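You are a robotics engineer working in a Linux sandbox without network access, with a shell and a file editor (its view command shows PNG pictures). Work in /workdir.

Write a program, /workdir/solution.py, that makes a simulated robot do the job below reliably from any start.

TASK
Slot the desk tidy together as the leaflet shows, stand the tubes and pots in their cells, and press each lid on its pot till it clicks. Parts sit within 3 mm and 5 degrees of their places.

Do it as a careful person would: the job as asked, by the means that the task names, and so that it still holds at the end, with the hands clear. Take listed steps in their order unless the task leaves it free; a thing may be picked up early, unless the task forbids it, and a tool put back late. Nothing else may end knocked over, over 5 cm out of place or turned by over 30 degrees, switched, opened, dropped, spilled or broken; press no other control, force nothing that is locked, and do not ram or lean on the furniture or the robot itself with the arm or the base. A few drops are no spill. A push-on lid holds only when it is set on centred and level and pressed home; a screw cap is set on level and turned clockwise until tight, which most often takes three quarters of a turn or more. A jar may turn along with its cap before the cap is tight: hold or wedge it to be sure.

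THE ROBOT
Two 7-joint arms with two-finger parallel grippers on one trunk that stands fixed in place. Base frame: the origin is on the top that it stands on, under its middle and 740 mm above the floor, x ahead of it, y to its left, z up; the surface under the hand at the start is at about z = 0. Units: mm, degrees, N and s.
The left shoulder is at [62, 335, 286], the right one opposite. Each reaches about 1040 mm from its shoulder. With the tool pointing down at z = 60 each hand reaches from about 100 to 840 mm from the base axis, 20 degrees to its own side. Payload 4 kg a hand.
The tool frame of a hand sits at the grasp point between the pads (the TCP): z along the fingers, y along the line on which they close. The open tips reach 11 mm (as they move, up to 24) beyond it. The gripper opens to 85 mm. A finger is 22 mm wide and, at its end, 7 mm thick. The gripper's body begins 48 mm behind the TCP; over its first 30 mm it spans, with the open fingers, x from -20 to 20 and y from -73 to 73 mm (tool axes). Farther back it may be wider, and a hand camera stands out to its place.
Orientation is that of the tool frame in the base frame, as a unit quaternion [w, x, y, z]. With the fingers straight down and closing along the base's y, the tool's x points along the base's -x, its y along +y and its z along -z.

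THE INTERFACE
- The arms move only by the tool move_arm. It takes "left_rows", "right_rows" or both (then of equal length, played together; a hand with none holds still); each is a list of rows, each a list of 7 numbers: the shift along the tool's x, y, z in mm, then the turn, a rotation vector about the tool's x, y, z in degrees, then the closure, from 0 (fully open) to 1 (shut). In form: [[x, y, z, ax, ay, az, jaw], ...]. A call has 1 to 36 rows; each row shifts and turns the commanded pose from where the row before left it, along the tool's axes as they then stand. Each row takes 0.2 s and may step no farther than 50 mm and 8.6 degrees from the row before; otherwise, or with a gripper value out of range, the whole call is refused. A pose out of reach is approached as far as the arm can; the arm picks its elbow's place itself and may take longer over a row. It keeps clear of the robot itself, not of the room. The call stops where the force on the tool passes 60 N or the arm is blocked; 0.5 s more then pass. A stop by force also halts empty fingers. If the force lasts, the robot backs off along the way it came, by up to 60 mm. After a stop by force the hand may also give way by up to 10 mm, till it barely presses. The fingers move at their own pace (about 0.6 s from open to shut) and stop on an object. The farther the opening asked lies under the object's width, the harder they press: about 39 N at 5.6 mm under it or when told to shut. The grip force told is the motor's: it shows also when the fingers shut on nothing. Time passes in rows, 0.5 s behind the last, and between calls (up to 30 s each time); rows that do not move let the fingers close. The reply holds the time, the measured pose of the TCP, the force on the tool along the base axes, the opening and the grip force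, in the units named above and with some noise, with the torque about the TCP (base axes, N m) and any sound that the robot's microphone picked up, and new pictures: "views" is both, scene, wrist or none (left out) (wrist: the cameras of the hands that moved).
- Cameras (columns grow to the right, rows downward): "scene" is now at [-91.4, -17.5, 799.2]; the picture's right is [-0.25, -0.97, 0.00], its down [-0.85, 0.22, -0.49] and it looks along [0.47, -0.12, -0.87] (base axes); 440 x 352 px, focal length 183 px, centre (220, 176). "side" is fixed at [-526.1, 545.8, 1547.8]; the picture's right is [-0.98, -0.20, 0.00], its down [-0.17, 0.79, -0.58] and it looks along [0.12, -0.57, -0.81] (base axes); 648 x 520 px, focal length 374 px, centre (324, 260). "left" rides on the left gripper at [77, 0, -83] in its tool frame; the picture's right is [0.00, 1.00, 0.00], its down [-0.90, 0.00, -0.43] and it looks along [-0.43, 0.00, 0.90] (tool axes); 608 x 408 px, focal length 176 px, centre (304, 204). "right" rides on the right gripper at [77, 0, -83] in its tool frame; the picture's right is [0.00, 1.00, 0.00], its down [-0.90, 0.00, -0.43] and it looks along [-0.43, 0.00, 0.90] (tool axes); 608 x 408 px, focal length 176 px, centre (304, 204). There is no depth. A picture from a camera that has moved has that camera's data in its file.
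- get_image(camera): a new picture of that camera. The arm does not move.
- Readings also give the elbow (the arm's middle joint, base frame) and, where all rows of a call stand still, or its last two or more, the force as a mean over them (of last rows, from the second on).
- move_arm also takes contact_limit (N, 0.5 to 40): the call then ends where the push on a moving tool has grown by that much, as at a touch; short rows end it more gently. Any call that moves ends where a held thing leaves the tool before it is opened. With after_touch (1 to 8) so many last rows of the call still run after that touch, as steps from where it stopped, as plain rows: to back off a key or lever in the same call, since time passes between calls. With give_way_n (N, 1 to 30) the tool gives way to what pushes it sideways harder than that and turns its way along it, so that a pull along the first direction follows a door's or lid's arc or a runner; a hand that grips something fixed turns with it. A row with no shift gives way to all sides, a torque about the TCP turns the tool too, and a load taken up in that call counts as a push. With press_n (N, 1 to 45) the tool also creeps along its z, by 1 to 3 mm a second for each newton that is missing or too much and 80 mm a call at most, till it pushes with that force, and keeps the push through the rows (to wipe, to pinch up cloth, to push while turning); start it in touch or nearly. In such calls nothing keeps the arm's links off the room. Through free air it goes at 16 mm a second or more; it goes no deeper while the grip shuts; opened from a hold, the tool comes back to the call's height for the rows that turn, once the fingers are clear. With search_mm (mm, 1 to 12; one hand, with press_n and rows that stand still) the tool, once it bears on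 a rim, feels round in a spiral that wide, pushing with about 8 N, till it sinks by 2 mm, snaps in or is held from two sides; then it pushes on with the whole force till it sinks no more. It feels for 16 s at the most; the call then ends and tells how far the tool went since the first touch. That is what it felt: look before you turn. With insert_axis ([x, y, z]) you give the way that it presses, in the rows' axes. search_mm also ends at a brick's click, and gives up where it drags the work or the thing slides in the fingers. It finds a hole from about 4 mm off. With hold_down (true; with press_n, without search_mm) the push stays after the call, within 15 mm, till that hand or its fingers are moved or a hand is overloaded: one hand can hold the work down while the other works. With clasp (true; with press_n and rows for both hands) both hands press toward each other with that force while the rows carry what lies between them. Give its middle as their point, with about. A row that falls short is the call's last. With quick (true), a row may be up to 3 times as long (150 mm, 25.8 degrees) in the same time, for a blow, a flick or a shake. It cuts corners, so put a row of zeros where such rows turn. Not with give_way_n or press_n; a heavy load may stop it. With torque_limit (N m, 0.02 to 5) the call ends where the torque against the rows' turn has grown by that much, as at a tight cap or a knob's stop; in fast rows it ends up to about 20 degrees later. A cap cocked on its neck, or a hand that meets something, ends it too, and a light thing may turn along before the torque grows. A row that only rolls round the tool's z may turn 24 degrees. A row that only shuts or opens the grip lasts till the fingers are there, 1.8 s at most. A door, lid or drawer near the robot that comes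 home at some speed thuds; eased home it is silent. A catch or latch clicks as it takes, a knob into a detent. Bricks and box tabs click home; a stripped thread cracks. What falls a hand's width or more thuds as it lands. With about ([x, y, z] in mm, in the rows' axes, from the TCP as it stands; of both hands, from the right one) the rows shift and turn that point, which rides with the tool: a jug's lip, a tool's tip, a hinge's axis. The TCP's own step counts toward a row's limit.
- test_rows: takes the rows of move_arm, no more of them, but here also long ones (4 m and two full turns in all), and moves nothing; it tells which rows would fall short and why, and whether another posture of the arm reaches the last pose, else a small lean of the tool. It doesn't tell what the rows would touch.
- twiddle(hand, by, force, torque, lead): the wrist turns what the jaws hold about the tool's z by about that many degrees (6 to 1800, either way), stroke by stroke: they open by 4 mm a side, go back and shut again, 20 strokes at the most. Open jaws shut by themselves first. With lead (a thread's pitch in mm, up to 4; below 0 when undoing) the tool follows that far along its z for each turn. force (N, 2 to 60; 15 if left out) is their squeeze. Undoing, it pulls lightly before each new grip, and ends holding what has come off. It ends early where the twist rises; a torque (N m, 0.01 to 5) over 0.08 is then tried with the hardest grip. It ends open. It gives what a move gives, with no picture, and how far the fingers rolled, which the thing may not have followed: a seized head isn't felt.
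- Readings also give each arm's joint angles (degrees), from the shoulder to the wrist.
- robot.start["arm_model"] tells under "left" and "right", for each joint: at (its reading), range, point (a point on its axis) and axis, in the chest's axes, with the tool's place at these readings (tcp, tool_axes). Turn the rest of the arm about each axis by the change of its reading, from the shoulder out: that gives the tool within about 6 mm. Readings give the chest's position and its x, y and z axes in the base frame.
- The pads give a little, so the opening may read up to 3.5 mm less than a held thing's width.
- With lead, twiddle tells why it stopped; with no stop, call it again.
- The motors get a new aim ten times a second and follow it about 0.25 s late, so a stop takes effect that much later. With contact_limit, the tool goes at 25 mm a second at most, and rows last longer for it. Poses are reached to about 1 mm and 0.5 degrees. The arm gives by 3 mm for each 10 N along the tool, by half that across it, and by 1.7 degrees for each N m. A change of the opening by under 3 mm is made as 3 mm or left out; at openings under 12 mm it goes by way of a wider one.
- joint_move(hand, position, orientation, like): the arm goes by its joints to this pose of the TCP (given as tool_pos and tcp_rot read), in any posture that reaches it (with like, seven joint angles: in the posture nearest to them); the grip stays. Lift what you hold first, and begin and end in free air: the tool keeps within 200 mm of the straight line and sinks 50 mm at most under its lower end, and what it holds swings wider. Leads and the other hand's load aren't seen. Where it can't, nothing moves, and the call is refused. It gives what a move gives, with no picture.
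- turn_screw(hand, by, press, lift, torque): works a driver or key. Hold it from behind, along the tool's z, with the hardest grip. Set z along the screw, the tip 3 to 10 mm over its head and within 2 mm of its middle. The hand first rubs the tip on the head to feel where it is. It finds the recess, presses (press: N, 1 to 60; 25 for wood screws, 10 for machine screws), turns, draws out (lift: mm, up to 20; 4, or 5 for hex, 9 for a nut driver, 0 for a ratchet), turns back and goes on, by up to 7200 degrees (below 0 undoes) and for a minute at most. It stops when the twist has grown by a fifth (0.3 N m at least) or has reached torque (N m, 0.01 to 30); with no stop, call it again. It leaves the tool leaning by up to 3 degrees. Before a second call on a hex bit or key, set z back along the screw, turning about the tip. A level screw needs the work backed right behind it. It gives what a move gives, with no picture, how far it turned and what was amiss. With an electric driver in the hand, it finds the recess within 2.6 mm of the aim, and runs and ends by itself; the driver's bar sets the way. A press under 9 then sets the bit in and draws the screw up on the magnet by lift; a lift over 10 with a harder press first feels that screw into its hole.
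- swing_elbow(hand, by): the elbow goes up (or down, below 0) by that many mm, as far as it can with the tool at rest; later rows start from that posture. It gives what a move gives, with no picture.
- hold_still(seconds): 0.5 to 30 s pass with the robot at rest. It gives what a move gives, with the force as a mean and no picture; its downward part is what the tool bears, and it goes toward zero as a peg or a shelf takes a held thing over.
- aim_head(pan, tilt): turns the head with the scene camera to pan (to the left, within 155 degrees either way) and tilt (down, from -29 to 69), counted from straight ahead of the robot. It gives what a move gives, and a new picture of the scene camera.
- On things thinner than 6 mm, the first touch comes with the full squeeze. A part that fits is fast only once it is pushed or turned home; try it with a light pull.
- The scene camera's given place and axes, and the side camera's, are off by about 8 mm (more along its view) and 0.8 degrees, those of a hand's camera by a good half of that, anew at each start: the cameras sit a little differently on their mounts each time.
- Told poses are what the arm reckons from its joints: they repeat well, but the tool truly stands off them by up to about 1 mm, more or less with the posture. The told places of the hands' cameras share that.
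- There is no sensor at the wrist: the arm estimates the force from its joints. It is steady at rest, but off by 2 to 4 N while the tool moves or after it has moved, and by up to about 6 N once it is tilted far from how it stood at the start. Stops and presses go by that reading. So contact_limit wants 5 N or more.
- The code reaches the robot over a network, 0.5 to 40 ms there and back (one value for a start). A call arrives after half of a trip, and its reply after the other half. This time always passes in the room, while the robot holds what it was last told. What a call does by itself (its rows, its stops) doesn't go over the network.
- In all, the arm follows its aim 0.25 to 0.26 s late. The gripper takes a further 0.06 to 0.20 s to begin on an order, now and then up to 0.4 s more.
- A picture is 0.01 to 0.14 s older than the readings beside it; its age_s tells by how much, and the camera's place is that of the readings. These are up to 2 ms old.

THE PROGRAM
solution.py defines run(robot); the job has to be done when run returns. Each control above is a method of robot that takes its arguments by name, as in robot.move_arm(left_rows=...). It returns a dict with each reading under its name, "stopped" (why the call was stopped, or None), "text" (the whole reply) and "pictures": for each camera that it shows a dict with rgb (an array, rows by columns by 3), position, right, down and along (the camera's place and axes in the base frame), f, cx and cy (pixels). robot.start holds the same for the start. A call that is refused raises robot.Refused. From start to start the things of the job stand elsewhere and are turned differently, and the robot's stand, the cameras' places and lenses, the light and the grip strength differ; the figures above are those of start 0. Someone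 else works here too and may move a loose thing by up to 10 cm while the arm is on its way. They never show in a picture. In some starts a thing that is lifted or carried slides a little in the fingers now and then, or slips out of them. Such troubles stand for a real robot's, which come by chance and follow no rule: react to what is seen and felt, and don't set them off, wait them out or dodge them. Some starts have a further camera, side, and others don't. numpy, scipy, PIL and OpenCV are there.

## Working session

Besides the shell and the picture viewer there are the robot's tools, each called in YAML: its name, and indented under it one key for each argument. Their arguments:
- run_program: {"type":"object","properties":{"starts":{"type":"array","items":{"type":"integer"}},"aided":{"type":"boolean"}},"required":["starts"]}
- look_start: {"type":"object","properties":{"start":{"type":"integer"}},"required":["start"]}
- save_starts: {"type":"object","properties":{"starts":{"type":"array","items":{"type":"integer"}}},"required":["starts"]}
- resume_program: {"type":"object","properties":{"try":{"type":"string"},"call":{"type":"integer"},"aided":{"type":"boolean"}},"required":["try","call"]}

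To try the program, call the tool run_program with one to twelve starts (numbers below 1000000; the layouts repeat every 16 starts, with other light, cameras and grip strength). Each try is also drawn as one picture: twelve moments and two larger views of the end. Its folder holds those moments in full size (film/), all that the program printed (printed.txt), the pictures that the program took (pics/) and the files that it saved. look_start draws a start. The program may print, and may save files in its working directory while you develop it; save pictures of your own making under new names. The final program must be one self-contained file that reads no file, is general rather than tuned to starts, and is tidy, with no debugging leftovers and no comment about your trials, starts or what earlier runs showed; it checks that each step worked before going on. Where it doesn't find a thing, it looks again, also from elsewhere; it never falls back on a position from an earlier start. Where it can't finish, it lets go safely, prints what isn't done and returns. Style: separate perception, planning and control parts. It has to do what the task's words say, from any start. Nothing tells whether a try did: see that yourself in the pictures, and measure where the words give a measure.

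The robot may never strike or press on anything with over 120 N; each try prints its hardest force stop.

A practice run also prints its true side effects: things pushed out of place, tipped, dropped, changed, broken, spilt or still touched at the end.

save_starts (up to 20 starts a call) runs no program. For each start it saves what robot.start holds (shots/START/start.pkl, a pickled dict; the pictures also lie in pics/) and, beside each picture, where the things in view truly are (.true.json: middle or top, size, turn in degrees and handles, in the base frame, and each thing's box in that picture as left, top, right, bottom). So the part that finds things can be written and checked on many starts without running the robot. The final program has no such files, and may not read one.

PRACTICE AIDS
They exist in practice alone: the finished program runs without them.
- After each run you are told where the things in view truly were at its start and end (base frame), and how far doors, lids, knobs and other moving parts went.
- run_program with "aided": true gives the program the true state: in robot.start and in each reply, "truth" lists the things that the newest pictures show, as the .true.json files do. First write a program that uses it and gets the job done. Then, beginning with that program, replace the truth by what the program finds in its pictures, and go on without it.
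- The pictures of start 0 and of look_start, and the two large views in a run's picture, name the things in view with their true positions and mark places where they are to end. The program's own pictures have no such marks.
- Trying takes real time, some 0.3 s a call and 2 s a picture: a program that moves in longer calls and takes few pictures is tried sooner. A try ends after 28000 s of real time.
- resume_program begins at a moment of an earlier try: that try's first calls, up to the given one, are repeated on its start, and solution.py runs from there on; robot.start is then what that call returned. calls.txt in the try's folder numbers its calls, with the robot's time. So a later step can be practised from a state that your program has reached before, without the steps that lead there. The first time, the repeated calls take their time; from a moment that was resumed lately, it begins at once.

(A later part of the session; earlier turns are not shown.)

```bash
cd /workdir/dev/src; cat 40_arm.py; sed -n 1,330p 50_job.py
```

```text
# ======================================================================================
# Control
# ======================================================================================

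GIVE = 0.38


class Arm:
    """One arm: its readings, its moves and its camera."""

    def __init__(self, robot, side):
        self.robot, self.side = robot, side
        self.mirror = 1.0 if side == "left" else -1.0
        self.mount = CAMERA_MOUNT
        self.hold = None
        self.reply = robot.start
        self.aim = self.pose
        self.asked = self.opening
        joints = np.array(robot.start["arm_model"][side]["point"]) + robot.start["chest position"]
        self.shoulder = np.array([*joints[0, :2], joints[1, 2]])
        self.upper_arm = np.linalg.norm(joints[3] - joints[1])
        self.forearm = np.linalg.norm(joints[5] - joints[3])
        self.hand_length = np.linalg.norm(self.pose.pos - joints[5])

    @property
    def pose(self):
        w, x, y, z = self.reply[f"{self.side}_tcp_rot"]
        return Pose(self.reply[f"{self.side}_tool_pos"], Rotation.from_quat([x, y, z, w]).as_matrix())

    @property
    def opening(self):
        return self.reply[f"{self.side}_opening"]

    @property
    def force(self):
        return np.array(self.reply[f"{self.side}_contact_force"])

    @property
    def joints(self):
        return np.array(self.reply[f"{self.side}_joint angles"])

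    @property
    def tips(self):
        """The ends of the two fingers."""
        return self.pose.apply([[0.0, side * (self.opening / 2 + 4.0), tip_reach(self.opening)] for side in (-1, 1)])

    @property
    def has_dropped(self):
        """Whether the fingers have closed on where the held part was."""
        return bool(self.hold) and self.opening < min(self.hold.opening - 2.2, self.asked + 2.0)

    def posture(self, tool):
        """The joint angles for a pose, with the elbow up; None out of reach."""
        wrist = tool.pos - self.hand_length * tool.rot[:, 2] - self.shoulder
        span, a, b = np.linalg.norm(wrist), self.upper_arm, self.forearm
        bend = (span ** 2 - a ** 2 - b ** 2) / (2 * a * b)
        if not -0.81 < bend < 0.97:
            return None
        elbow = math.degrees(math.acos(bend))
        lift = math.degrees(math.acos(wrist[2] / span) - math.acos((span ** 2 + a ** 2 - b ** 2) / (2 * a * span)))
        hand = (about_z(bearing(wrist)) @ turn([0.0, lift + elbow, 0.0])).T @ tool.rot
        twist = (bearing(hand[:, 2]) + 90.0) % 180.0 - 90.0
        hand = about_z(-twist) @ hand
        return np.array([-self.mirror * bearing(wrist), lift, 0.0, elbow, self.mirror * twist,
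                         bearing(hand[[2, 0], 2]), wrap(180.0 + self.mirror * bearing(hand[1, 1::-1]))])

    def way(self, tool):
        """The bearing of the wrist from the shoulder."""
        return bearing(tool.pos - self.hand_length * tool.rot[:, 2] - self.shoulder)

    def roll(self, tool):
        """The angle of the last joint."""
        return wrap(180.0 + self.mirror * (self.way(tool) - tool.heading))

    def _rows(self, poses):
        closure = float(np.clip(1.0 - self.asked / FULL_OPENING, 0.0, 1.0))
        rows, before = [], self.aim
        for pose in poses:
            step = before.inverse() @ pose
            rows.append([*map(float, step.pos), *map(float, turn_vector(step.rot)), closure])
            before = pose
        return rows

    def follow(self, poses, **options):
        """Moves through the poses, one a row.  Returns why it stopped early, or None."""
        for begin in range(0, len(poses), 36):
            part = poses[begin:begin + 36]
            self.reply = self.robot.move_arm(**{f"{self.side}_rows": self._rows(part)}, **options)
            way = np.linalg.norm(part[-1].pos - self.aim.pos)
            off = part[-1].inverse() @ self.pose
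            six = np.r_[off.pos, turn_vector(off.rot)]
            short = np.linalg.norm(six[:3]) > 6.0 or np.linalg.norm(six[3:]) > 3.0
            if self.reply["stopped"] or "press_n" in options or short:
                self.aim = self.pose
                return self.reply["stopped"] or (None if "press_n" in options else "fell short")
            # Rows are steps from the pose last commanded, which is known only by where the tool got to.
            trust = 0.7 if way > 60.0 else 0.3
            self.aim = part[-1].nudged(six * np.repeat([trust, 0.3 * trust], 3))
        return None

    def move(self, goal, step=40.0, **options):
        return self.follow(straight(self.aim, goal, step), **options)

    def settle(self, goal, within=0.5, angle=0.4, tries=4):
        """Trims the aim till the measured pose is at the goal."""
        for _ in range(tries):
            shift, twist = goal.pos - self.pose.pos, turn_vector(goal.rot @ self.pose.rot.T)
            if np.linalg.norm(shift[:2]) < within and abs(shift[2]) < 1.0 and np.abs(twist).max() < angle:
                break
            trim = np.where(np.abs(twist) < 0.8 * angle, 0.0, 0.6 * twist)
            self.move(Pose(self.aim.pos + 0.6 * shift, turn(trim) @ self.aim.rot))

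    def guide(self, start, poses, **options):
        """Follows the poses with the trim that the tool has got at the start."""
        trim = start.inverse() @ self.aim
        return self.follow([pose @ trim for pose in poses], **options)

    def press(self, force, **options):
        """Presses straight down and eases off again.  Returns whether a click was heard."""
        self.follow([self.aim] * 10, press_n=force, **options)
        sounds = " ".join(line for line in self.reply["text"].splitlines() if "heard" in line)
        self.aim = self.pose.shifted(-GIVE * max(0.0, self.force[2]) * UP)
        self.move(self.pose, 4.0)
        return "snap" in sounds or "click" in sounds

    def grip(self, opening):
        self.asked = opening
        self.follow([self.aim] * 3)

    def look(self):
        self.follow([self.aim], views="wrist")
        picture = self.reply["pictures"][self.side]
        axes = np.array([picture["right"], picture["down"], picture["along"]]).T
        tool = Pose(self.pose.pos, Rotation.from_matrix(axes @ CAMERA_MOUNT.rot.T).as_matrix())
        return View(picture, tool, self.opening, self.mount)

    def swing_to(self, goal):
        """Goes to a pose in free air by the joints, which also brings a strayed elbow back up."""
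        joints = self.posture(goal)
        if joints is not None:
            x, y, z, w = Rotation.from_matrix(goal.rot).as_quat()
            with contextlib.suppress(self.robot.Refused):
                self.reply = self.robot.joint_move(hand=self.side, position=goal.pos.tolist(),
                                                   orientation=[w, x, y, z], like=joints.tolist())
                self.aim = self.pose

    def travel(self, goal, height):
        """Goes over to the goal, at the height at least.  Returns why it didn't get there, or None."""
        load = np.linalg.norm(self.hold.grasp.pos) if self.hold else 0.0
        swing = not self.hold and (apart(self.aim, goal) > 220.0 or abs(self.joints[2]) > 25.0)
        for _ in range(3):
            if swing:
                start, end = (pose.at_height(max(pose.pos[2], SWINGING_HEIGHT + load)) for pose in (self.aim, goal))
                self.move(start)
                self.swing_to(kept_off(self, end))
            stopped = self.follow(route(self, goal, height))
            swing = stopped == "fell short"
            if not swing:
                break
        return stopped


class Stuck(Exception):
    """The job can't be finished."""


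class Baffled(Stuck):
    """A part can't be got hold of as things stand."""


class Dropped(Exception):
    """A held part has left the fingers, at the place that is given."""


SURE = 0.28
CENTRED = 1.3


class Scout:
    """Moves the hands' cameras about and keeps the scene up to date.

    `strayed` tells where the parts that have gone astray were last, `stands` where a part can be put back.
    While it isn't `thorough`, it gives up soon on a part that is hard to find or to get at."""

    def __init__(self, robot):
        self.arms = [Arm(robot, "right"), Arm(robot, "left")]
        self.scene = Scene()
        self.strayed = {}
        self.stands = {}
        self.thorough = False

    @property
    def hold(self):
        return self.arm.hold

    def use(self, arm):
        """Goes on with this arm, once the other has made way; with None, both make way."""
        for other in self.arms:
            if other is not arm and apart(other.aim, parking_pose(other)) > 50.0:
                self.arm = other
                self.go(parking_pose(other))
        self.arm = arm

    def use_for(self, place):
        """Takes the arm that is well placed to look at a place."""
        def cost(arm):
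            return abs(np.linalg.norm((arm.shoulder - place)[:2]) - 430.0) - 120.0 * (arm is self.arm)

        self.use(min(self.arms, key=cost))

    def go(self, goal, height=LOOKING_HEIGHT):
        stopped = self.arm.travel(goal, height)
        self.check_hold()
        if stopped:
            raise Stuck(f"the {self.arm.side} arm didn't get through ({stopped})")

    def check_hold(self):
        if self.arm.has_dropped:
            self.arm.hold = None
            raise Dropped(self.arm.pose.pos)

    def views_from(self, poses):
        views = []
        for pose in poses:
            self.arm.travel(pose, LOOKING_HEIGHT)
            views.append(self.arm.look())
        return views

    def overview(self, place, distance):
        """Views of a place from three sides, from high up."""
        self.arm.asked = FULL_OPENING
        return self.views_from(overview_poses(self.arm, place, distance))

    def look_round(self, place):
        """Views of a place from all round, in which the known things near it are looked at again."""
        self.use_for(place)
        self.arm.asked = FULL_OPENING
        views = self.views_from(ring_poses(self.arm, place, obstacles(None, self.scene, self.arms)))
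        scene = self.scene
        if np.linalg.norm(scene.base.pos - place) < 200.0:
            self.locate_tidy(views)
        for part, pose in list(scene.loose.items()):
            if np.linalg.norm(pose.pos - place) < 130.0 and part not in self.strayed:
                blockers = scene.solids(but=[part])
                if isinstance(part, Panel):
                    fit = fit_standing_panel(views, part, scene.seat(part), blockers)
                else:
                    fit = fit_round(views, part, pose, blockers)
                note('neighbour', part, fit, pose)
                if fit.share() > 0.3:
                    scene.loose[part] = fit.pose
        return views

    def survey(self):
        """Finds the base, sets each hand's camera true on it, and finds the parts."""
        self.arms[1].swing_to(parking_pose(self.arms[1]))
        self.arms[0].swing_to(survey_poses(self.arms[0])[0])
        views, close_views = [], []
        for arm in self.arms:
            self.use(arm)
            own = self.views_from(survey_poses(arm))
            close_views += self.set_camera_true(own)
            for view in own:
                view.remount(arm.mount)
            views += own
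        for rack in RACKS:
            self.locate_rack(rack, views, close_views)
        sightings = {part: find_round(views, part, Area(*TABLE), self.scene) for part in TUBES + POTS + LIDS}
        self.scene.loose.update({part: sighting.pose for part, sighting in sightings.items() if sighting.sureness > SURE})
        for part, sighting in sightings.items():
            note('found', part, sighting)
            if part not in self.scene.loose:
                with contextlib.suppress(Baffled):
                    self.search_for(part, sighting.pose.pos if sighting.pose else MEETING_PLACE)
        self.stands = dict(self.scene.loose)

    def set_camera_true(self, views):
        for _ in range(3):
            base = max((find_bare_base(view) for view in views), key=Fit.count)
            if base.share() > 0.6 and base.count() > 150:
                close_views = self.views_from(calibration_poses(self.arm, base.pose))
                mount, fit = calibrate(close_views, base.pose)
                note('calibrated', mount, fit)
                if fit.share() > 0.7 and front_redness(close_views, fit.pose) > 0.1:
                    self.arm.mount, self.scene.base = mount, fit.pose
                    return close_views
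            views = self.overview(np.array([250.0, 0.0, 0.0]), 420.0)
        raise Stuck("the base was not found")

    def locate_rack(self, rack, views, close_views):
        for _ in range(2):
            fit = find_rack(views, close_views, rack, self.scene.base)
            note('rack', rack, fit)
            if fit.count(FLUTES) > 60 and fit.share() > 0.3:
                self.scene.racks[rack] = fit.pose
                self.scene.loose.update({panel: self.scene.seat(panel) for panel in rack.panels})
                return
            views, close_views = self.overview(np.array([380.0, 50.0, 0.0]), 380.0), []
        raise Stuck(f"the {rack.name} was not found")

    def locate_tidy(self, views, blockers=(), trifle=0.0):
        """Brings the base's pose up to date, unless it has shifted by less than a trifle."""
        scene = self.scene
        fit = follow_tidy(views, scene, blockers)
        note('track', self, fit)
        if fit.share() < 0.42:
            moved = find_tidy(views, scene, blockers)
            note('refound', self, moved)
            fit = moved if moved.share() > max(0.45, fit.share() + 0.12) else fit
        if fit.share() > 0.33 and fit.count() > 25 and apart(fit.pose, scene.base) >= trifle:
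            scene.base = fit_tidy(views, scene, fit.pose, blockers, (2, 2), grid_only=True).pose

    def spot(self, part, views, place):
        """The likeliest pose that the views show for a missing part."""
        sightings = [find_round(views, part, area, self.scene, z) for z, area in ((0.0, Area(*TABLE)), (BASE_TOP, around(place, 150.0)))
                     if not isinstance(part, Panel)]
        if all(sighting.sureness < 2 * SURE for sighting in sightings):
            sightings.append(find_any_way(views, part, self.scene, place, 150.0))
        best = max(sightings, key=lambda sighting: sighting.sureness)
        if isinstance(part, Cup) and best.pose:
            best.pose = right_way_up(views, part, best.pose, self.strayed[part], self.scene)
        return best

    def search_near(self, part, place):
        """The likeliest sighting of a part round a place; a sign of it off to the side is followed up."""
        for _ in range(2):
            views = self.look_round(place)
            if len(views) < 2:
                break
            sighting = self.spot(part, views, place)
            note('searched', self, part, sighting, place)
            if sighting.sureness > SURE / 2:
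                sign = sighting.pose.apply(part.middle) * [1, 1, 0]
            else:
                sign = place if isinstance(part, Panel) else likely_place(views, part, self.scene)
            if np.linalg.norm(sign - place) < 70.0:
                return sighting
            place = sign
        return Sighting(0.0, None)

    def search_for(self, part, last):
        """Looks for a part round the place where it last was, and then all over the table."""
        self.scene.loose.pop(part, None)
        self.scene.fitted.pop(part, None)
        self.strayed[part] = last = last * [1, 1, 0]
        places = [np.array([x, y, 0.0]) for x in (220.0, 440.0) for y in (-300.0, -60.0, 180.0) if self.thorough]
        best = Sighting(SURE, None)
        for place in sorted([last, *places], key=lambda place: np.linalg.norm(place - last)):
            best = max(best, self.search_near(part, place), key=lambda sighting: sighting.sureness)
            if best.sureness > 1.3 * SURE:
                break
        if not best.pose:
            raise Baffled(f"the {part.name} was not found")
        self.note_found(part, best.pose)

    def note_found(self, part, pose):
        """Enters a part that was missing in the scene."""
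        scene = self.scene
        self.strayed[part] = pose.apply(part.middle)
        if isinstance(part, Panel) and pose.tilt < 12.0:
            if np.linalg.norm(pose.pos - scene.base.apply(part.home.pos)) < 2.5:
                scene.fitted[part] = part.home
                return
            if np.linalg.norm(pose.pos - scene.seat(part).pos) < 2.5:
                pose = scene.seat(part)
                del self.strayed[part]
        elif pose.tilt < UPRIGHT:
            pose = level(*pose.pos[:2], pose.pos[2] if pose.pos[2] > 5.0 else 0.0)
        scene.loose[part] = pose

    def sight(self, part, views, sure=SURE):
        """Where the views show a loose part, about where it was, and how far its top leans aside; None if it is gone."""
        scene = self.scene
        if not isinstance(part, Panel):
            sighting = sight_round(views, part, scene.loose[part], scene.solids(but=[part]))
            if sighting.sureness <= sure:
                sighting = find_round(views[-1:], part, around(scene.loose[part].pos, 130.0), scene)
            note('confirm', part, sighting)
            return sighting.pose if sighting.sureness > sure else None, 0.0
        rack = next(rack for rack in RACKS if part in rack.panels)
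        fit = fit_rack(views, rack, scene.racks[rack], [panel for panel in rack.panels if panel in scene.loose])
        seat = fit.pose @ rack.seat(part) if fit.share() > 0.4 else scene.seat(part)
        own = fit_standing_panel(views, part, seat)
        note('confirm', part, fit, own)
        return seat if own.share() > 0.25 else None, top_offset(part, own.pose, seat)

    def track(self, trifle=0.0):
        """Looks how the held part sits in the fingers, and where the tidy is."""
        view = self.arm.look()
        self.check_hold()
        if self.hold:
            self.hold.update(view)
        self.locate_tidy([view], [self.hold.solid(view.tool)] if self.hold else [], trifle)
        return view

    def inspect(self, part):
        """Looks straight down on a fitted part.  Returns its pose in the base's frame; None if it isn't at its place."""
        scene = self.scene
        self.go(overhead(self.arm, (scene.base @ part.home).apply(part.height * UP)))
        views = [self.track()]
        guess, blockers = scene.base @ part.home, scene.solids(but=[part])
        if isinstance(part, Panel):
            fit = fit_standing_panel(views, part, guess, blockers)
        else:
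            fit = fit_round(views, part, guess, blockers, (6, 3, 2))
        pose = scene.base.inverse() @ fit.pose
        note('inspect', self, part, fit, pose)
        return pose if fit.share() > 0.4 else None


class Handler(Scout):
    """Takes parts into a hand, however they stand or lie, and sets them down."""

    def reach(self, goal, way_out):
        """Brings the fingers to the goal, the last bit against the way out.  Returns whether nothing was in the way."""
        above = goal.shifted((DEEPEST + 8.0) * way_out)
        self.go(above)
        self.arm.settle(above, 0.4)
        return not self.arm.guide(above, straight(above, goal, 5.0), contact_limit=8.0)

    def withdraw(self, opening, way_out=UP):
        """Opens the fingers and draws back."""
        arm = self.arm
        arm.hold = None
        arm.grip(min(opening, FULL_OPENING))
        arm.move(arm.aim.shifted((DEEPEST + 8.0) * way_out), 10.0)
        arm.move(arm.aim.at_height(max(arm.aim.pos[2], LOOKING_HEIGHT + 20.0)))

    def give_up_grip(self, opening, way_out):
        note('missed', self)
        self.scene.bumps.append(self.arm.tips)
        self.withdraw(opening, way_out)

    def grip_top(self, part, pose):
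        """Shuts the fingers on the top of a part.  Returns whether they hold it."""
        arm = self.arm
        arm.grip(gripping_opening(part))
        note('grip', self)
        if abs(arm.opening - part.width) < 2.5:
            taken = between_pads(part, pose.inverse() @ arm.pose)
            arm.hold = Hold(part, arm.opening, taken, taken, arm.look() if isinstance(part, Panel) else None)
        return bool(arm.hold)

    def take_standing(self, part, plan):
        """Grips a part by its top, after a look whether it is still there.  Returns whether that worked."""
        scene, planned_at = self.scene, self.scene.loose[part]
        self.use(plan.arm)
        arm = self.arm
        arm.asked = approach_opening(part)
        self.go((spun(planned_at, plan.spin_from) @ plan.grasp).at_height(max(LOOKING_HEIGHT, planned_at.pos[2] + 150.0)))
        views = [arm.look()]
        seen, aside = self.sight(part, views)
        if not seen:
            self.search_for(part, planned_at.pos)
            return False
        scene.loose[part] = seen
        if apart(seen, planned_at) > 8.0:
            return False
        pose = spun(seen, plan.spin_from)
        arm.asked = opening = approach_opening(part) + 2.0 * max(0.0, aside - 1.0)
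        clear = self.reach(pose @ plan.grasp, UP)
        still, _ = self.sight(part, [*views[:isinstance(part, Panel)], arm.look()], SURE / 2)
        if clear and still and apart(still, seen) < 4.0 and self.grip_top(part, pose):
            self.lift_off(part)
            return True
        self.give_up_grip(opening, UP)
        self.search_for(part, seen.pos)
        return False

    def take_leaning(self, panel, plan):
        """Straddles the top edge of a panel that has strayed, swings it upright and grips it.  Returns whether that worked."""
        pose = self.scene.loose[panel]
        self.use(plan.arm)
        arm, start, goal = self.arm, astride(panel, pose, plan.grasp), panel.stood_up(pose) @ plan.grasp
        arm.asked = approach_opening(panel)
        self.reach(start, -start.rot[:, 2])
        note('astride', self, start.pos)
        if np.linalg.norm(arm.pose.pos - start.pos) < 4.5:
            above = goal @ level(0.0, 0.0, min(0.0, goal.local(start.pos)[2]))
            arm.follow(straight(arm.aim, above, 4.0) + straight(above, goal, 5.0), contact_limit=10.0)
            note('righted', self, goal.pos)
            if apart(arm.pose, goal) < 6.0 and self.grip_top(panel, panel.stood_up(pose)):
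                self.lift_off(panel)
                return True
        self.give_up_grip(approach_opening(panel), -start.rot[:, 2])
        self.search_for(panel, pose.apply(panel.middle))
        return False

    def lift_off(self, part):
        del self.scene.loose[part]
        self.arm.move(self.arm.aim.shifted(15.0 * UP), 5.0)
```

```bash
cd /workdir/dev/src; sed -n 331,700p 50_job.py
```

```text
    def check_grip(self):
        """Holds a panel up, so that the other hand's camera can tell how it sits in the fingers."""
        holder, hold = self.arm, self.hold
        self.go(showing_pose(), self.carrying_height())
        reference = holder.look()
        hold.update(reference)
        self.check_hold()
        guess = hold.pose(holder.pose)
        self.arm, = (arm for arm in self.arms if arm is not holder)
        self.arm.asked = FULL_OPENING
        fit = fit_held_by_top(self.views_from(poses_facing(guess.apply(hold.part.middle), self.arm)), hold.part, guess)
        self.use(holder)
        note('checked', self, hold.part, fit, guess)
        if fit.share() > 0.6:
            grasp = between_pads(hold.part, fit.pose.inverse() @ reference.tool)
            holder.hold = Hold(hold.part, hold.opening, grasp, grasp, reference)

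    def pinch(self, part, pinch):
        """Grips a fallen part across its width and lifts it a little.  Returns whether that worked."""
        self.use(pinch.arm)
        arm, way_out, opening = self.arm, -pinch.tool.rot[:, 2], min(FULL_OPENING, pinch.width + 11.0)
        arm.asked = opening
        self.reach(pinch.tool, way_out)
        note('pinching', self, pinch)
        if np.linalg.norm(arm.pose.pos - pinch.tool.pos) < 3.5:
            arm.grip(pinch.width - 9.0)
            note('pinched', self, pinch)
            if abs(arm.opening - pinch.width) < 6.0:
                grasp = self.scene.loose[part].inverse() @ arm.pose
                arm.hold = Hold(part, arm.opening, grasp, grasp)
                self.lift_off(part)
                return True
        self.give_up_grip(opening, way_out)
        self.search_for(part, pinch.tool.pos)
        return False

    def drag(self, panel, drag):
        """Bears on a fallen panel with the shut fingers and drags it along."""
        self.use(drag.arm)
        arm = self.arm
        arm.asked = 0.0
        self.reach(drag.tool.shifted(-8.0 * UP), UP)
        note('bearing', self, drag.tool.pos)
        arm.move(arm.aim.shifted(drag.shift), 4.0, press_n=7.0)
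        note('dragged', self)
        self.withdraw(0.0)
        self.search_for(panel, arm.pose.pos)

    def hand_over(self, panel, pinch):
        """Picks up a lying panel and passes it to the other hand.  Returns that hand's plan; None if it failed."""
        scene, lay = self.scene, self.scene.loose[panel]
        if not self.pinch(panel, pinch):
            return None
        giver, taker = sorted(self.arms, key=lambda arm: arm is not pinch.arm)
        self.go(pinch.goal @ giver.hold.grasp, pinch.goal.pos[2])
        views, guess = [giver.look()], giver.hold.pose(giver.pose)
        self.check_hold()
        self.arm, taker.asked = taker, approach_opening(panel) + 10.0
        views += self.views_from(poses_beside(panel, guess, taker))
        fit = fit_held_by_edges(views, panel, guess)
        pose = fit_any_way(views[1:], panel, fit.pose, reaches=(2, 1.5), slack=(1, 1, 1, 0.5, 0.5, 0.5)).pose
        plan = plan_passing(panel, pose, giver.pose, giver.opening, taker, scene, obstacles(panel, scene, self.arms))
        note('offered', self, panel, fit, pose, guess, plan)
        if plan and fit.share() > 0.4 and not giver.has_dropped:
            if self.reach(pose @ plan.grasp, pose.rot[:, 2]) and self.grip_top(panel, pose):
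                self.arm = giver
                self.withdraw(pinch.width + 12.0, -giver.pose.rot[:, 2])
                self.use(taker)
                return plan
            self.give_up_grip(approach_opening(panel) + 10.0, pose.rot[:, 2])
        self.use(giver)
        self.check_hold()
        self.set_down(lay)
        self.search_for(panel, lay.pos)
        return None

    def set_down(self, pose):
        """Brings the held part to a pose on the table or on a tray, and lets it go there."""
        arm, opening = self.arm, self.hold.opening + 9.0
        goal = pose @ self.hold.grasp
        self.go(goal.at_height(self.carrying_height()), self.carrying_height())
        if not arm.move(goal.shifted(15.0 * UP), 10.0, contact_limit=10.0):
            arm.move(goal.shifted(-6.0 * UP), 3.0, contact_limit=6.0)
        note('set down', self, goal.pos)
        self.withdraw(opening, -arm.pose.rot[:, 2])

    def carrying_height(self):
        return TALLEST + 35.0 + np.linalg.norm(self.hold.grasp.pos)

    def pick_up_panel(self, panel, may_drag):
        """Takes one step toward holding a fallen panel by its top.  Returns the plan for it once it is so held."""
        scene, middle = self.scene, self.scene.loose[panel].apply(panel.middle)
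        pinch = plan_handover(panel, scene, self.arms)
        note('handover', panel, pinch)
        awkward = not pinch or (may_drag and pinch.cost > AWKWARD)
        if awkward and not self.thorough and np.linalg.norm(middle - scene.base.pos) > 150.0:
            raise Baffled(f"the {panel.name} lies badly")
        drag = plan_drag(panel, scene, self.arms) if awkward else None
        if drag:
            note('drag', drag)
            self.drag(panel, drag)
        elif pinch:
            return self.hand_over(panel, pinch)
        else:
            scene.bumps.clear()
            self.search_for(panel, middle)
        return None

    def stand_up(self, part):
        """Stands a fallen cup or lid up again, where it or a fitted part stood before."""
        scene = self.scene
        places = [pose.pos for other, pose in self.stands.items() if other is part or other in scene.fitted]
        pinch = plan_standing_up(part, [*places, scene.loose[part].apply(part.middle)], scene, self.arms)
        note('standing up', part, pinch)
        if not pinch:
            raise Baffled(f"the {part.name} lies out of the fingers' reach")
        if self.pinch(part, pinch):
            self.set_down(pinch.goal)
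            self.search_for(part, pinch.goal.pos)

    def take(self, part):
        """Gets the part into a hand, held by its top.  Returns the plan for it; None if it turns out to be fitted."""
        scene = self.scene
        scene.bumps.clear()
        if part not in scene.loose:
            self.search_for(part, self.strayed.get(part, MEETING_PLACE))
        for tries in range(8):
            if part in scene.fitted:
                return None
            plan = plan_taking(part, scene, self.arms, self.arm)
            if plan:
                note('plan', part, plan)
                if isinstance(part, Panel):
                    taking = self.take_leaning if part in self.strayed else self.take_standing
                else:
                    taking = self.take_standing
                    if part not in self.stands or scene.loose[part].pos[2] < 5.0:
                        self.stands[part] = scene.loose[part]
                plan = plan if taking(part, plan) else None
            elif isinstance(part, Panel):
                plan = self.pick_up_panel(part, may_drag=tries % 3 < 2)
            else:
                self.stand_up(part)
            if plan:
                return plan
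        raise Baffled(f"the {part.name} could not be taken")


class Job(Handler):
    """Fits the parts in the leaflet's order."""

    def tool_for(self, pose):
        """The tool's pose that brings the held part to a pose in the base's frame."""
        return self.scene.base @ pose @ self.hold.grasp

    def misplacement(self, target):
        """How far the held part is off the target: a shift in the base's axes, and the tilt."""
        pose = self.scene.base.inverse() @ self.hold.pose(self.arm.pose)
        return pose.pos - target.pos, pose.tilt

    def carry_over(self, target):
        """Carries the held part to above its place, and looks there how things stand."""
        height = self.carrying_height()
        for _ in range(3):
            goal = self.tool_for(target).at_height(height)
            self.go(goal, height)
            self.track()
            if apart(self.tool_for(target), goal) < 15.0:
                break

    def hover(self, pose):
        """Brings the held part exactly to a pose in the base's frame, after a last look.  Returns the tool's pose."""
        for _ in range(3):
            self.carry_over(pose)
            self.arm.move(self.tool_for(pose.shifted(UP)))
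            before = self.scene.base
            self.track(trifle=5.0)
            if self.scene.base is before:
                break
        goal = self.tool_for(pose)
        self.arm.move(goal)
        self.arm.settle(goal, 0.3)
        self.check_hold()
        return goal

    def seated(self, target):
        """Whether the held part has gone all the way down, and a panel level too."""
        part = self.hold.part
        self.hold.update(self.arm.look())
        self.check_hold()
        shift, tilt = self.misplacement(target)
        note('seated', self, shift, tilt)
        if isinstance(part, Panel):
            return shift[2] < (4.0 if part in self.strayed else 2.2) and tilt < 2.0
        return shift[2] < 27.0

    def slot_sloping(self, panel, target):
        for aside, beyond in ((0.0, 0.0), (0.0, 2.0), (1.5, 2.0), (-1.5, 2.0), (3.0, 4.0), (-3.0, 4.0)):
            dip, rest = tilt_in(panel, self.hold, aside, beyond)
            start = self.hover(dip[0])
            trim = start.inverse() @ self.arm.aim
            if not self.arm.follow([self.tool_for(pose) @ trim for pose in dip[1:]], contact_limit=6.0):
                self.arm.follow([self.tool_for(pose) @ trim for pose in rest], contact_limit=8.0)
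                if self.seated(target):
                    return True
            note('retry', self)
            self.arm.move(self.arm.aim.shifted(14.0 * UP), 4.0)
        return False

    def lower_in(self, part, target):
        for aside in ((0, 0), (0, 0), (0, 1), (0, -1), (1, 0), (-1, 0), (0, 2), (0, -2)):
            pose = target @ level(*(1.5 if isinstance(part, Panel) else 4.0) * np.array(aside), 0.0)
            start = self.hover(pose.shifted(entry_height(part) * UP))
            self.arm.guide(start, straight(start, self.tool_for(pose.shifted(-5.0 * UP)), 4.0), contact_limit=8.0)
            if self.seated(target):
                return True
            self.arm.move(self.arm.aim.at_height(start.pos[2]), 8.0)
        return False

    def press_on(self, lid, target):
        for _ in range(2):
            pose = Pose(self.scene.fitted[lid.pot].pos + (lid.pot.height - PLUG) * UP, target.rot)
            start = self.hover(pose.shifted(entry_height(lid) * UP))
            self.arm.guide(start, straight(start, self.tool_for(pose.shifted(-3.0 * UP)), 2.0), contact_limit=8.0)
            self.check_hold()
            note('touch', self, self.misplacement(pose))
            for options in ({}, {"search_mm": 5.0}):
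                clicked = self.arm.press(28.0, **options)
                note('press', self, self.misplacement(pose))
                if clicked:
                    return True
            self.arm.move(self.arm.aim.at_height(start.pos[2]), 4.0)
        return False

    def let_go(self, part):
        """Lets a fitted part go.  Returns where the tool stood, in the base's frame."""
        self.arm.hold = None
        self.arm.grip(release_opening(part))
        stood = self.scene.base.inverse() @ self.arm.pose
        self.withdraw(release_opening(part))
        return stood

    def centre(self, part, stood):
        """Shifts a cup, or a pot by its lid's knob, to the middle of its cell.  Returns whether it is there.

        It is gripped again just where the tool stood when it was let go, so only the shift need be exact."""
        for tries_left in range(3, -1, -1):
            pose = self.inspect(part)
            if not pose:
                return False
            self.scene.fitted[part] = pose
            if apart(pose, part.home) < CENTRED or not tries_left:
                return True
            arm, tool = self.arm, self.scene.base @ stood
            self.reach(tool, UP)
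            arm.settle(tool, 0.3)
            arm.grip(gripping_opening(part))
            shift = self.scene.base.rot @ (part.home.pos - pose.pos)
            arm.follow([arm.aim.shifted(2.0 * UP), *[arm.aim.shifted(2.0 * UP + shift)] * 2, arm.aim.shifted(shift)])
            note('shifted', self, shift)
            stood = self.let_go(part)

    def straighten(self, panel):
        """Sets a sloping panel upright if it leans in its groove, as the slotted panels need it."""
        pose = self.inspect(panel)
        aside = top_offset(panel, pose, panel.home) if pose else 0.0
        plan = aside > 2.5 and plan_taking(panel, self.scene, self.arms, self.arm)
        if plan and plan.cost < CRAMPED:
            self.use(plan.arm)
            self.arm.asked = approach_opening(panel) + 2.0 * aside
            if self.reach(self.scene.base @ panel.home @ plan.grasp, UP):
                self.arm.grip(gripping_opening(panel))
            note('straightened', self, aside)
            self.let_go(panel)

    def install(self, part):
        """Takes a part and fits it, or looks where it has got to instead."""
        if part is SLOTTED[0]:
            for panel in SLOPING:
                self.straighten(panel)
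        plan = self.take(part)
        if not plan:
            return
        target = spun(part.home, plan.spin_to)
        fitting = self.slot_sloping if part in SLOPING else self.press_on if part in LIDS else self.lower_in
        if isinstance(part, Panel) and part in self.strayed:
            self.check_grip()
        fits = fitting(part, target)
        if not fits and isinstance(part, Panel):
            self.check_grip()
            fits = fitting(part, target)
        if fits:
            stood = self.let_go(part)
            self.scene.fitted[part] = part.home
            if self.inspect(part) if isinstance(part, Panel) else self.centre(part, stood):
                return
        else:
            self.set_down(self.stands[part])
        self.search_for(part, self.arm.pose.pos)

    def fit(self, part):
        for _ in range(5):
            try:
                self.install(part)
            except Dropped as drop:
                note('DROPPED', self)
                self.search_for(part, *drop.args)
            if part in self.scene.fitted:
                return
        raise Baffled(f"the {part.name} would not go in")

    def do_step(self, parts):
        """Fits the parts of one step.  One that is hard to get at waits till the others are out of its way."""
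        for self.thorough in (False, True) if len(parts) > 1 else (True,):
            for part in parts:
                if part not in self.scene.fitted:
                    with contextlib.suppress(*[Baffled] * (not self.thorough)):
                        if part in self.strayed:
                            self.scene.loose.pop(part, None)
                        self.fit(part)

    def review(self, part):
        """A last look at a tube or at a lidded pot, which is centred again if it has shifted."""
        pose = self.inspect(part)
        if not pose:
            self.search_for(part, self.scene.base.apply(part.home.pos))
            self.fit(part)
        elif apart(pose, part.home) > CENTRED + 1.0:
            self.scene.fitted[part] = pose
            plan = plan_taking(part, self.scene, self.arms, self.arm)
            if plan and plan.cost < CRAMPED:
                self.use(plan.arm)
                self.arm.asked = release_opening(part)
                self.centre(part, spun(pose, plan.spin_from) @ plan.grasp)

    def do(self):
        self.survey()
        for step in STEPS:
            self.do_step(step)
        for part in TUBES + LIDS:
            self.review(part)

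    def clear_hands(self):
        """Sets down what a hand may still hold, and takes both hands out of the way."""
        for self.arm in self.arms:
            with contextlib.suppress(Stuck, Dropped):
                if self.hold:
                    self.set_down(self.stands.get(self.hold.part, self.hold.pose(self.arm.pose).at_height(0.0)))
        self.use(None)


def run(robot):
    job = Job(robot)
    try:
        job.do()
    except (Stuck, robot.Refused) as trouble:
        print(f"Not finished: {trouble}.  Not fitted:", ", ".join(part.name for part in PARTS if part not in job.scene.fitted))
    with contextlib.suppress(Stuck, robot.Refused):
        job.clear_hands()
```

```bash
cd /workdir/dev/src; cat ../ed.py; awk 'length>120 {print FILENAME":"FNR": "length}' *.py | wc -l; awk 'length>120 {print FILENAME":"FNR":"$0}' *.py
```

```text
S='/workdir/dev/src/'
import glob
def sub(f,a,b,n=1):
    f=glob.glob(S+f+'*')[0] if not f.startswith('/') else f
    s=open(f).read(); assert s.count(a)>=1,(f,a); assert n==0 or s.count(a)==1,('many',f,a); open(f,'w').write(s.replace(a,b))
def cut(f,a,b,new=''):
    """replace from the start of a up to (not including) b"""
    f=glob.glob(S+f+'*')[0] if not f.startswith('/') else f
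    s=open(f).read(); assert s.count(a)==1,(f,a,s.count(a)); i=s.index(a); j=len(s) if b is None else s.index(b,i+1); open(f,'w').write(s[:i]+new+s[j:])
45
10_kit.py:87:        axes = Rotation.align_vectors([math.copysign(1.0, pose.rot[2, 0]) * UP], [pose.rot[:, 0]])[0].as_matrix() @ pose.rot
10_kit.py:116:        return np.r_[circle(CUP_RADIUS, PLUG, 12), circle(CUP_RADIUS, LID_DISC, 12), circle(KNOB_RADIUS, self.height, 6)]
10_kit.py:151:RACKS = [Rack("rack of sloping panels", (63.3, 76.6), SLOPING), Rack("rack of slotted panels", (46.0, 104.6), SLOTTED[::-1])]
10_kit.py:181:        return [self.base.apply(block(BASE_HALF, top)), *(pose.apply(block(rack.half, top)) for rack, pose in self.racks.items())]
20_view.py:189:    waves = (shades - (shades @ window / window.sum())[..., None]) @ (window * np.exp(2j * np.pi * steps)) / window.sum()
20_view.py:236:        matches += [match_flutes(view, panel, placed, pose, reach + 0.5, blockers) for view in views for panel, placed in panels]
25_base.py:95:    return max(fits, key=lambda fit: tidy_likelihood(fit, views, [*blockers, *scene.solids()]) - 0.01 * apart(fit.pose, scene.base))
26_parts.py:17:    places = Area(*TABLE, 3.0).search(views, tray_edges(rack, 0.7 * RACK_TOP, REDNESS), np.arange(0.0, 180.0, 3.0), 6, 40.0)
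26_parts.py:91:    sureness = fit.share(within=1.2) * min(1.0, fit.count(within=1.2) / 16) * colour_share(part, views, fit.pose, blockers)
26_parts.py:101:    places = [place.at_height(z) for _, place in area.search(views, replace(edges, points=edges.points + z * UP), count=8)
27_fallen.py:24:        rays = view.camera.apply(np.dstack([(np.dstack([columns, rows]) - view.centre) / view.focal, np.ones_like(rows)]))
27_fallen.py:81:        self.witnesses = [Witness(view, scene, [*scene.solids(but=unlike), *map(Solid, scene.leaflets())]) for view in views]
27_fallen.py:126:        return np.mean([witness.colour(inside).mean(1) - witness.halo(corners) for witness in self.witnesses], 0) - unlikely
27_fallen.py:129:        """Random poses round a place, most of them such as things come to rest in; with a yaw, leaning ones about along it."""
27_fallen.py:139:            angles, rest = np.c_[uniform(-60, 60), uniform(-2, 2), yaw + uniform(-6, 6)], uniform(RACK_FLOOR, BASE_TOP + 2.0)
27_fallen.py:184:        bodies, ends = [cylinder(CUP_RADIUS, 0.0, part.height)], circle_edge(CUP_BORE, part.height * (eye[2] > 0.0), -1.0)
27_fallen.py:197:    return fit_edges(views, partial(edges_any_way, part), guess, [*slack[:5], slack[5] * len(panels)], reaches, blockers,
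27_fallen.py:209:        score, colour = (search.scores(fit.pose.apply([part.middle]), fit.pose.rot[None], sharp)[0] for sharp in (True, False))
27_fallen.py:223:        verdicts += [judged(part.laid_flat(best, z), 1.1, slack=(0.3, 6, 6, 8, 0, 0)) for z in (BOARD / 2, BASE_TOP + BOARD / 2)]
27_fallen.py:233:                     for points in (np.r_[circle(5.0, 0.0, 6), circle(11.0, 0.0, 12)], circle(CUP_RADIUS - 1.8, 0.0, 24)))
27_fallen.py:240:    """Which end of a cup is its top: a pot's is open; a tube's is the higher one, or the farther from where it last was."""
27_fallen.py:256:    fits = [fit_any_way(views, panel, guess.nudged([0, along, up, pitch, 0, 0]), reaches=(4, 2, 1.5), slack=(1, 9, 9, 9, 0.5, 0.5))
28_held.py:3:    points = np.stack(np.broadcast_arrays(panel.zigzag + np.array([-1.3, 0.0, 1.3]), along[:, None], panel.top(along)[:, None]), -1)
28_held.py:27:            ray = (edge - pivot) * np.exp(1j * np.radians(slips[:, 2:])) + pivot + slips[:, :1] + 1j * slips[:, 1:2] - eye
35_plan.py:58:        ways = [(0.9 * (DEEPEST - depth) + 0.5 * abs(along) + 3.0 * (heading < 0), hold(part.top(along), depth, heading, 0, along))
35_plan.py:123:    ends = [(pose, approach_opening(part), near(points, pose.pos)), (target, release_opening(part), near(points, target.pos))]
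35_plan.py:141:    """Where the finger tips just straddle the top edge of a leaning panel, turned as for a grasp once it is stood up."""
35_plan.py:177:            section = pose.apply([[x, along, z] for x in (-BOARD / 2, BOARD / 2) for z in (0.0, panel.top(along))]) @ axes
35_plan.py:210:        rolled = turn([45.0 * giver.mirror, 0.0, 0.0]) @ about_z(90.0 * math.copysign(1.0, pose.rot[2, 0]) * giver.mirror)
35_plan.py:213:        cost = (pose_cost(giver, tool, width + 11.0, near(points, pose.pos)) + pose_cost(giver, holding, width, points[:0])
35_plan.py:254:               for arm, along, share, heading in itertools.product(arms, (0, -25, 25), (0.5, 0.3, 0.7), range(0, 360, 30))
35_plan.py:271:            pinch = min(pose_cost(arm, tool, width + 20.0, points) for tool, width in edge_grips(panel, moved) for arm in arms)
35_plan.py:279:    """How to grip a fallen cup or lid across its width and set it down at a free one of the places, turned as far up as can be."""
35_plan.py:286:              if np.all((things[:, 2] < 1.0) | (np.linalg.norm((things - place)[:, :2], axis=1) > CUP_RADIUS + 8.0))][-4:]
35_plan.py:288:             for arm, centre, lean, side, deep in itertools.product(arms, centres, range(-15, 61, 15), (1, -1), (10.0, 4.0))
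35_plan.py:308:    count = max(1, math.ceil(max(np.linalg.norm(goal.pos - start.pos) / step, (abs(spin) + np.linalg.norm(rest)) / 8.4)))
35_plan.py:367:            if -50.0 < (eye - place) @ tool.rot[:, 0] < 110.0 and apart(tool, kept_off(arm, tool)) < 1.0 and cost < 15.0:
35_plan.py:388:    return sorted((pose for pose in poses if arm.posture(pose) is not None), key=arm.roll, reverse=bool(arm.joints[6] > 0))
50_job.py:108:        self.scene.loose.update({part: sighting.pose for part, sighting in sightings.items() if sighting.sureness > SURE})
50_job.py:154:        sightings = [find_round(views, part, area, self.scene, z) for z, area in ((0.0, Area(*TABLE)), (BASE_TOP, around(place, 150.0)))
50_job.py:211:        """Where the views show a loose part, about where it was, and how far its top leans aside; None if it is gone."""
50_job.py:236:        """Looks straight down on a fitted part.  Returns its pose in the base's frame; None if it isn't at its place."""
50_job.py:289:        self.go((spun(planned_at, plan.spin_from) @ plan.grasp).at_height(max(LOOKING_HEIGHT, planned_at.pos[2] + 150.0)))
50_job.py:310:        """Straddles the top edge of a panel that has strayed, swings it upright and grips it.  Returns whether that worked."""
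50_job.py:688:        print(f"Not finished: {trouble}.  Not fitted:", ", ".join(part.name for part in PARTS if part not in job.scene.fitted))
```

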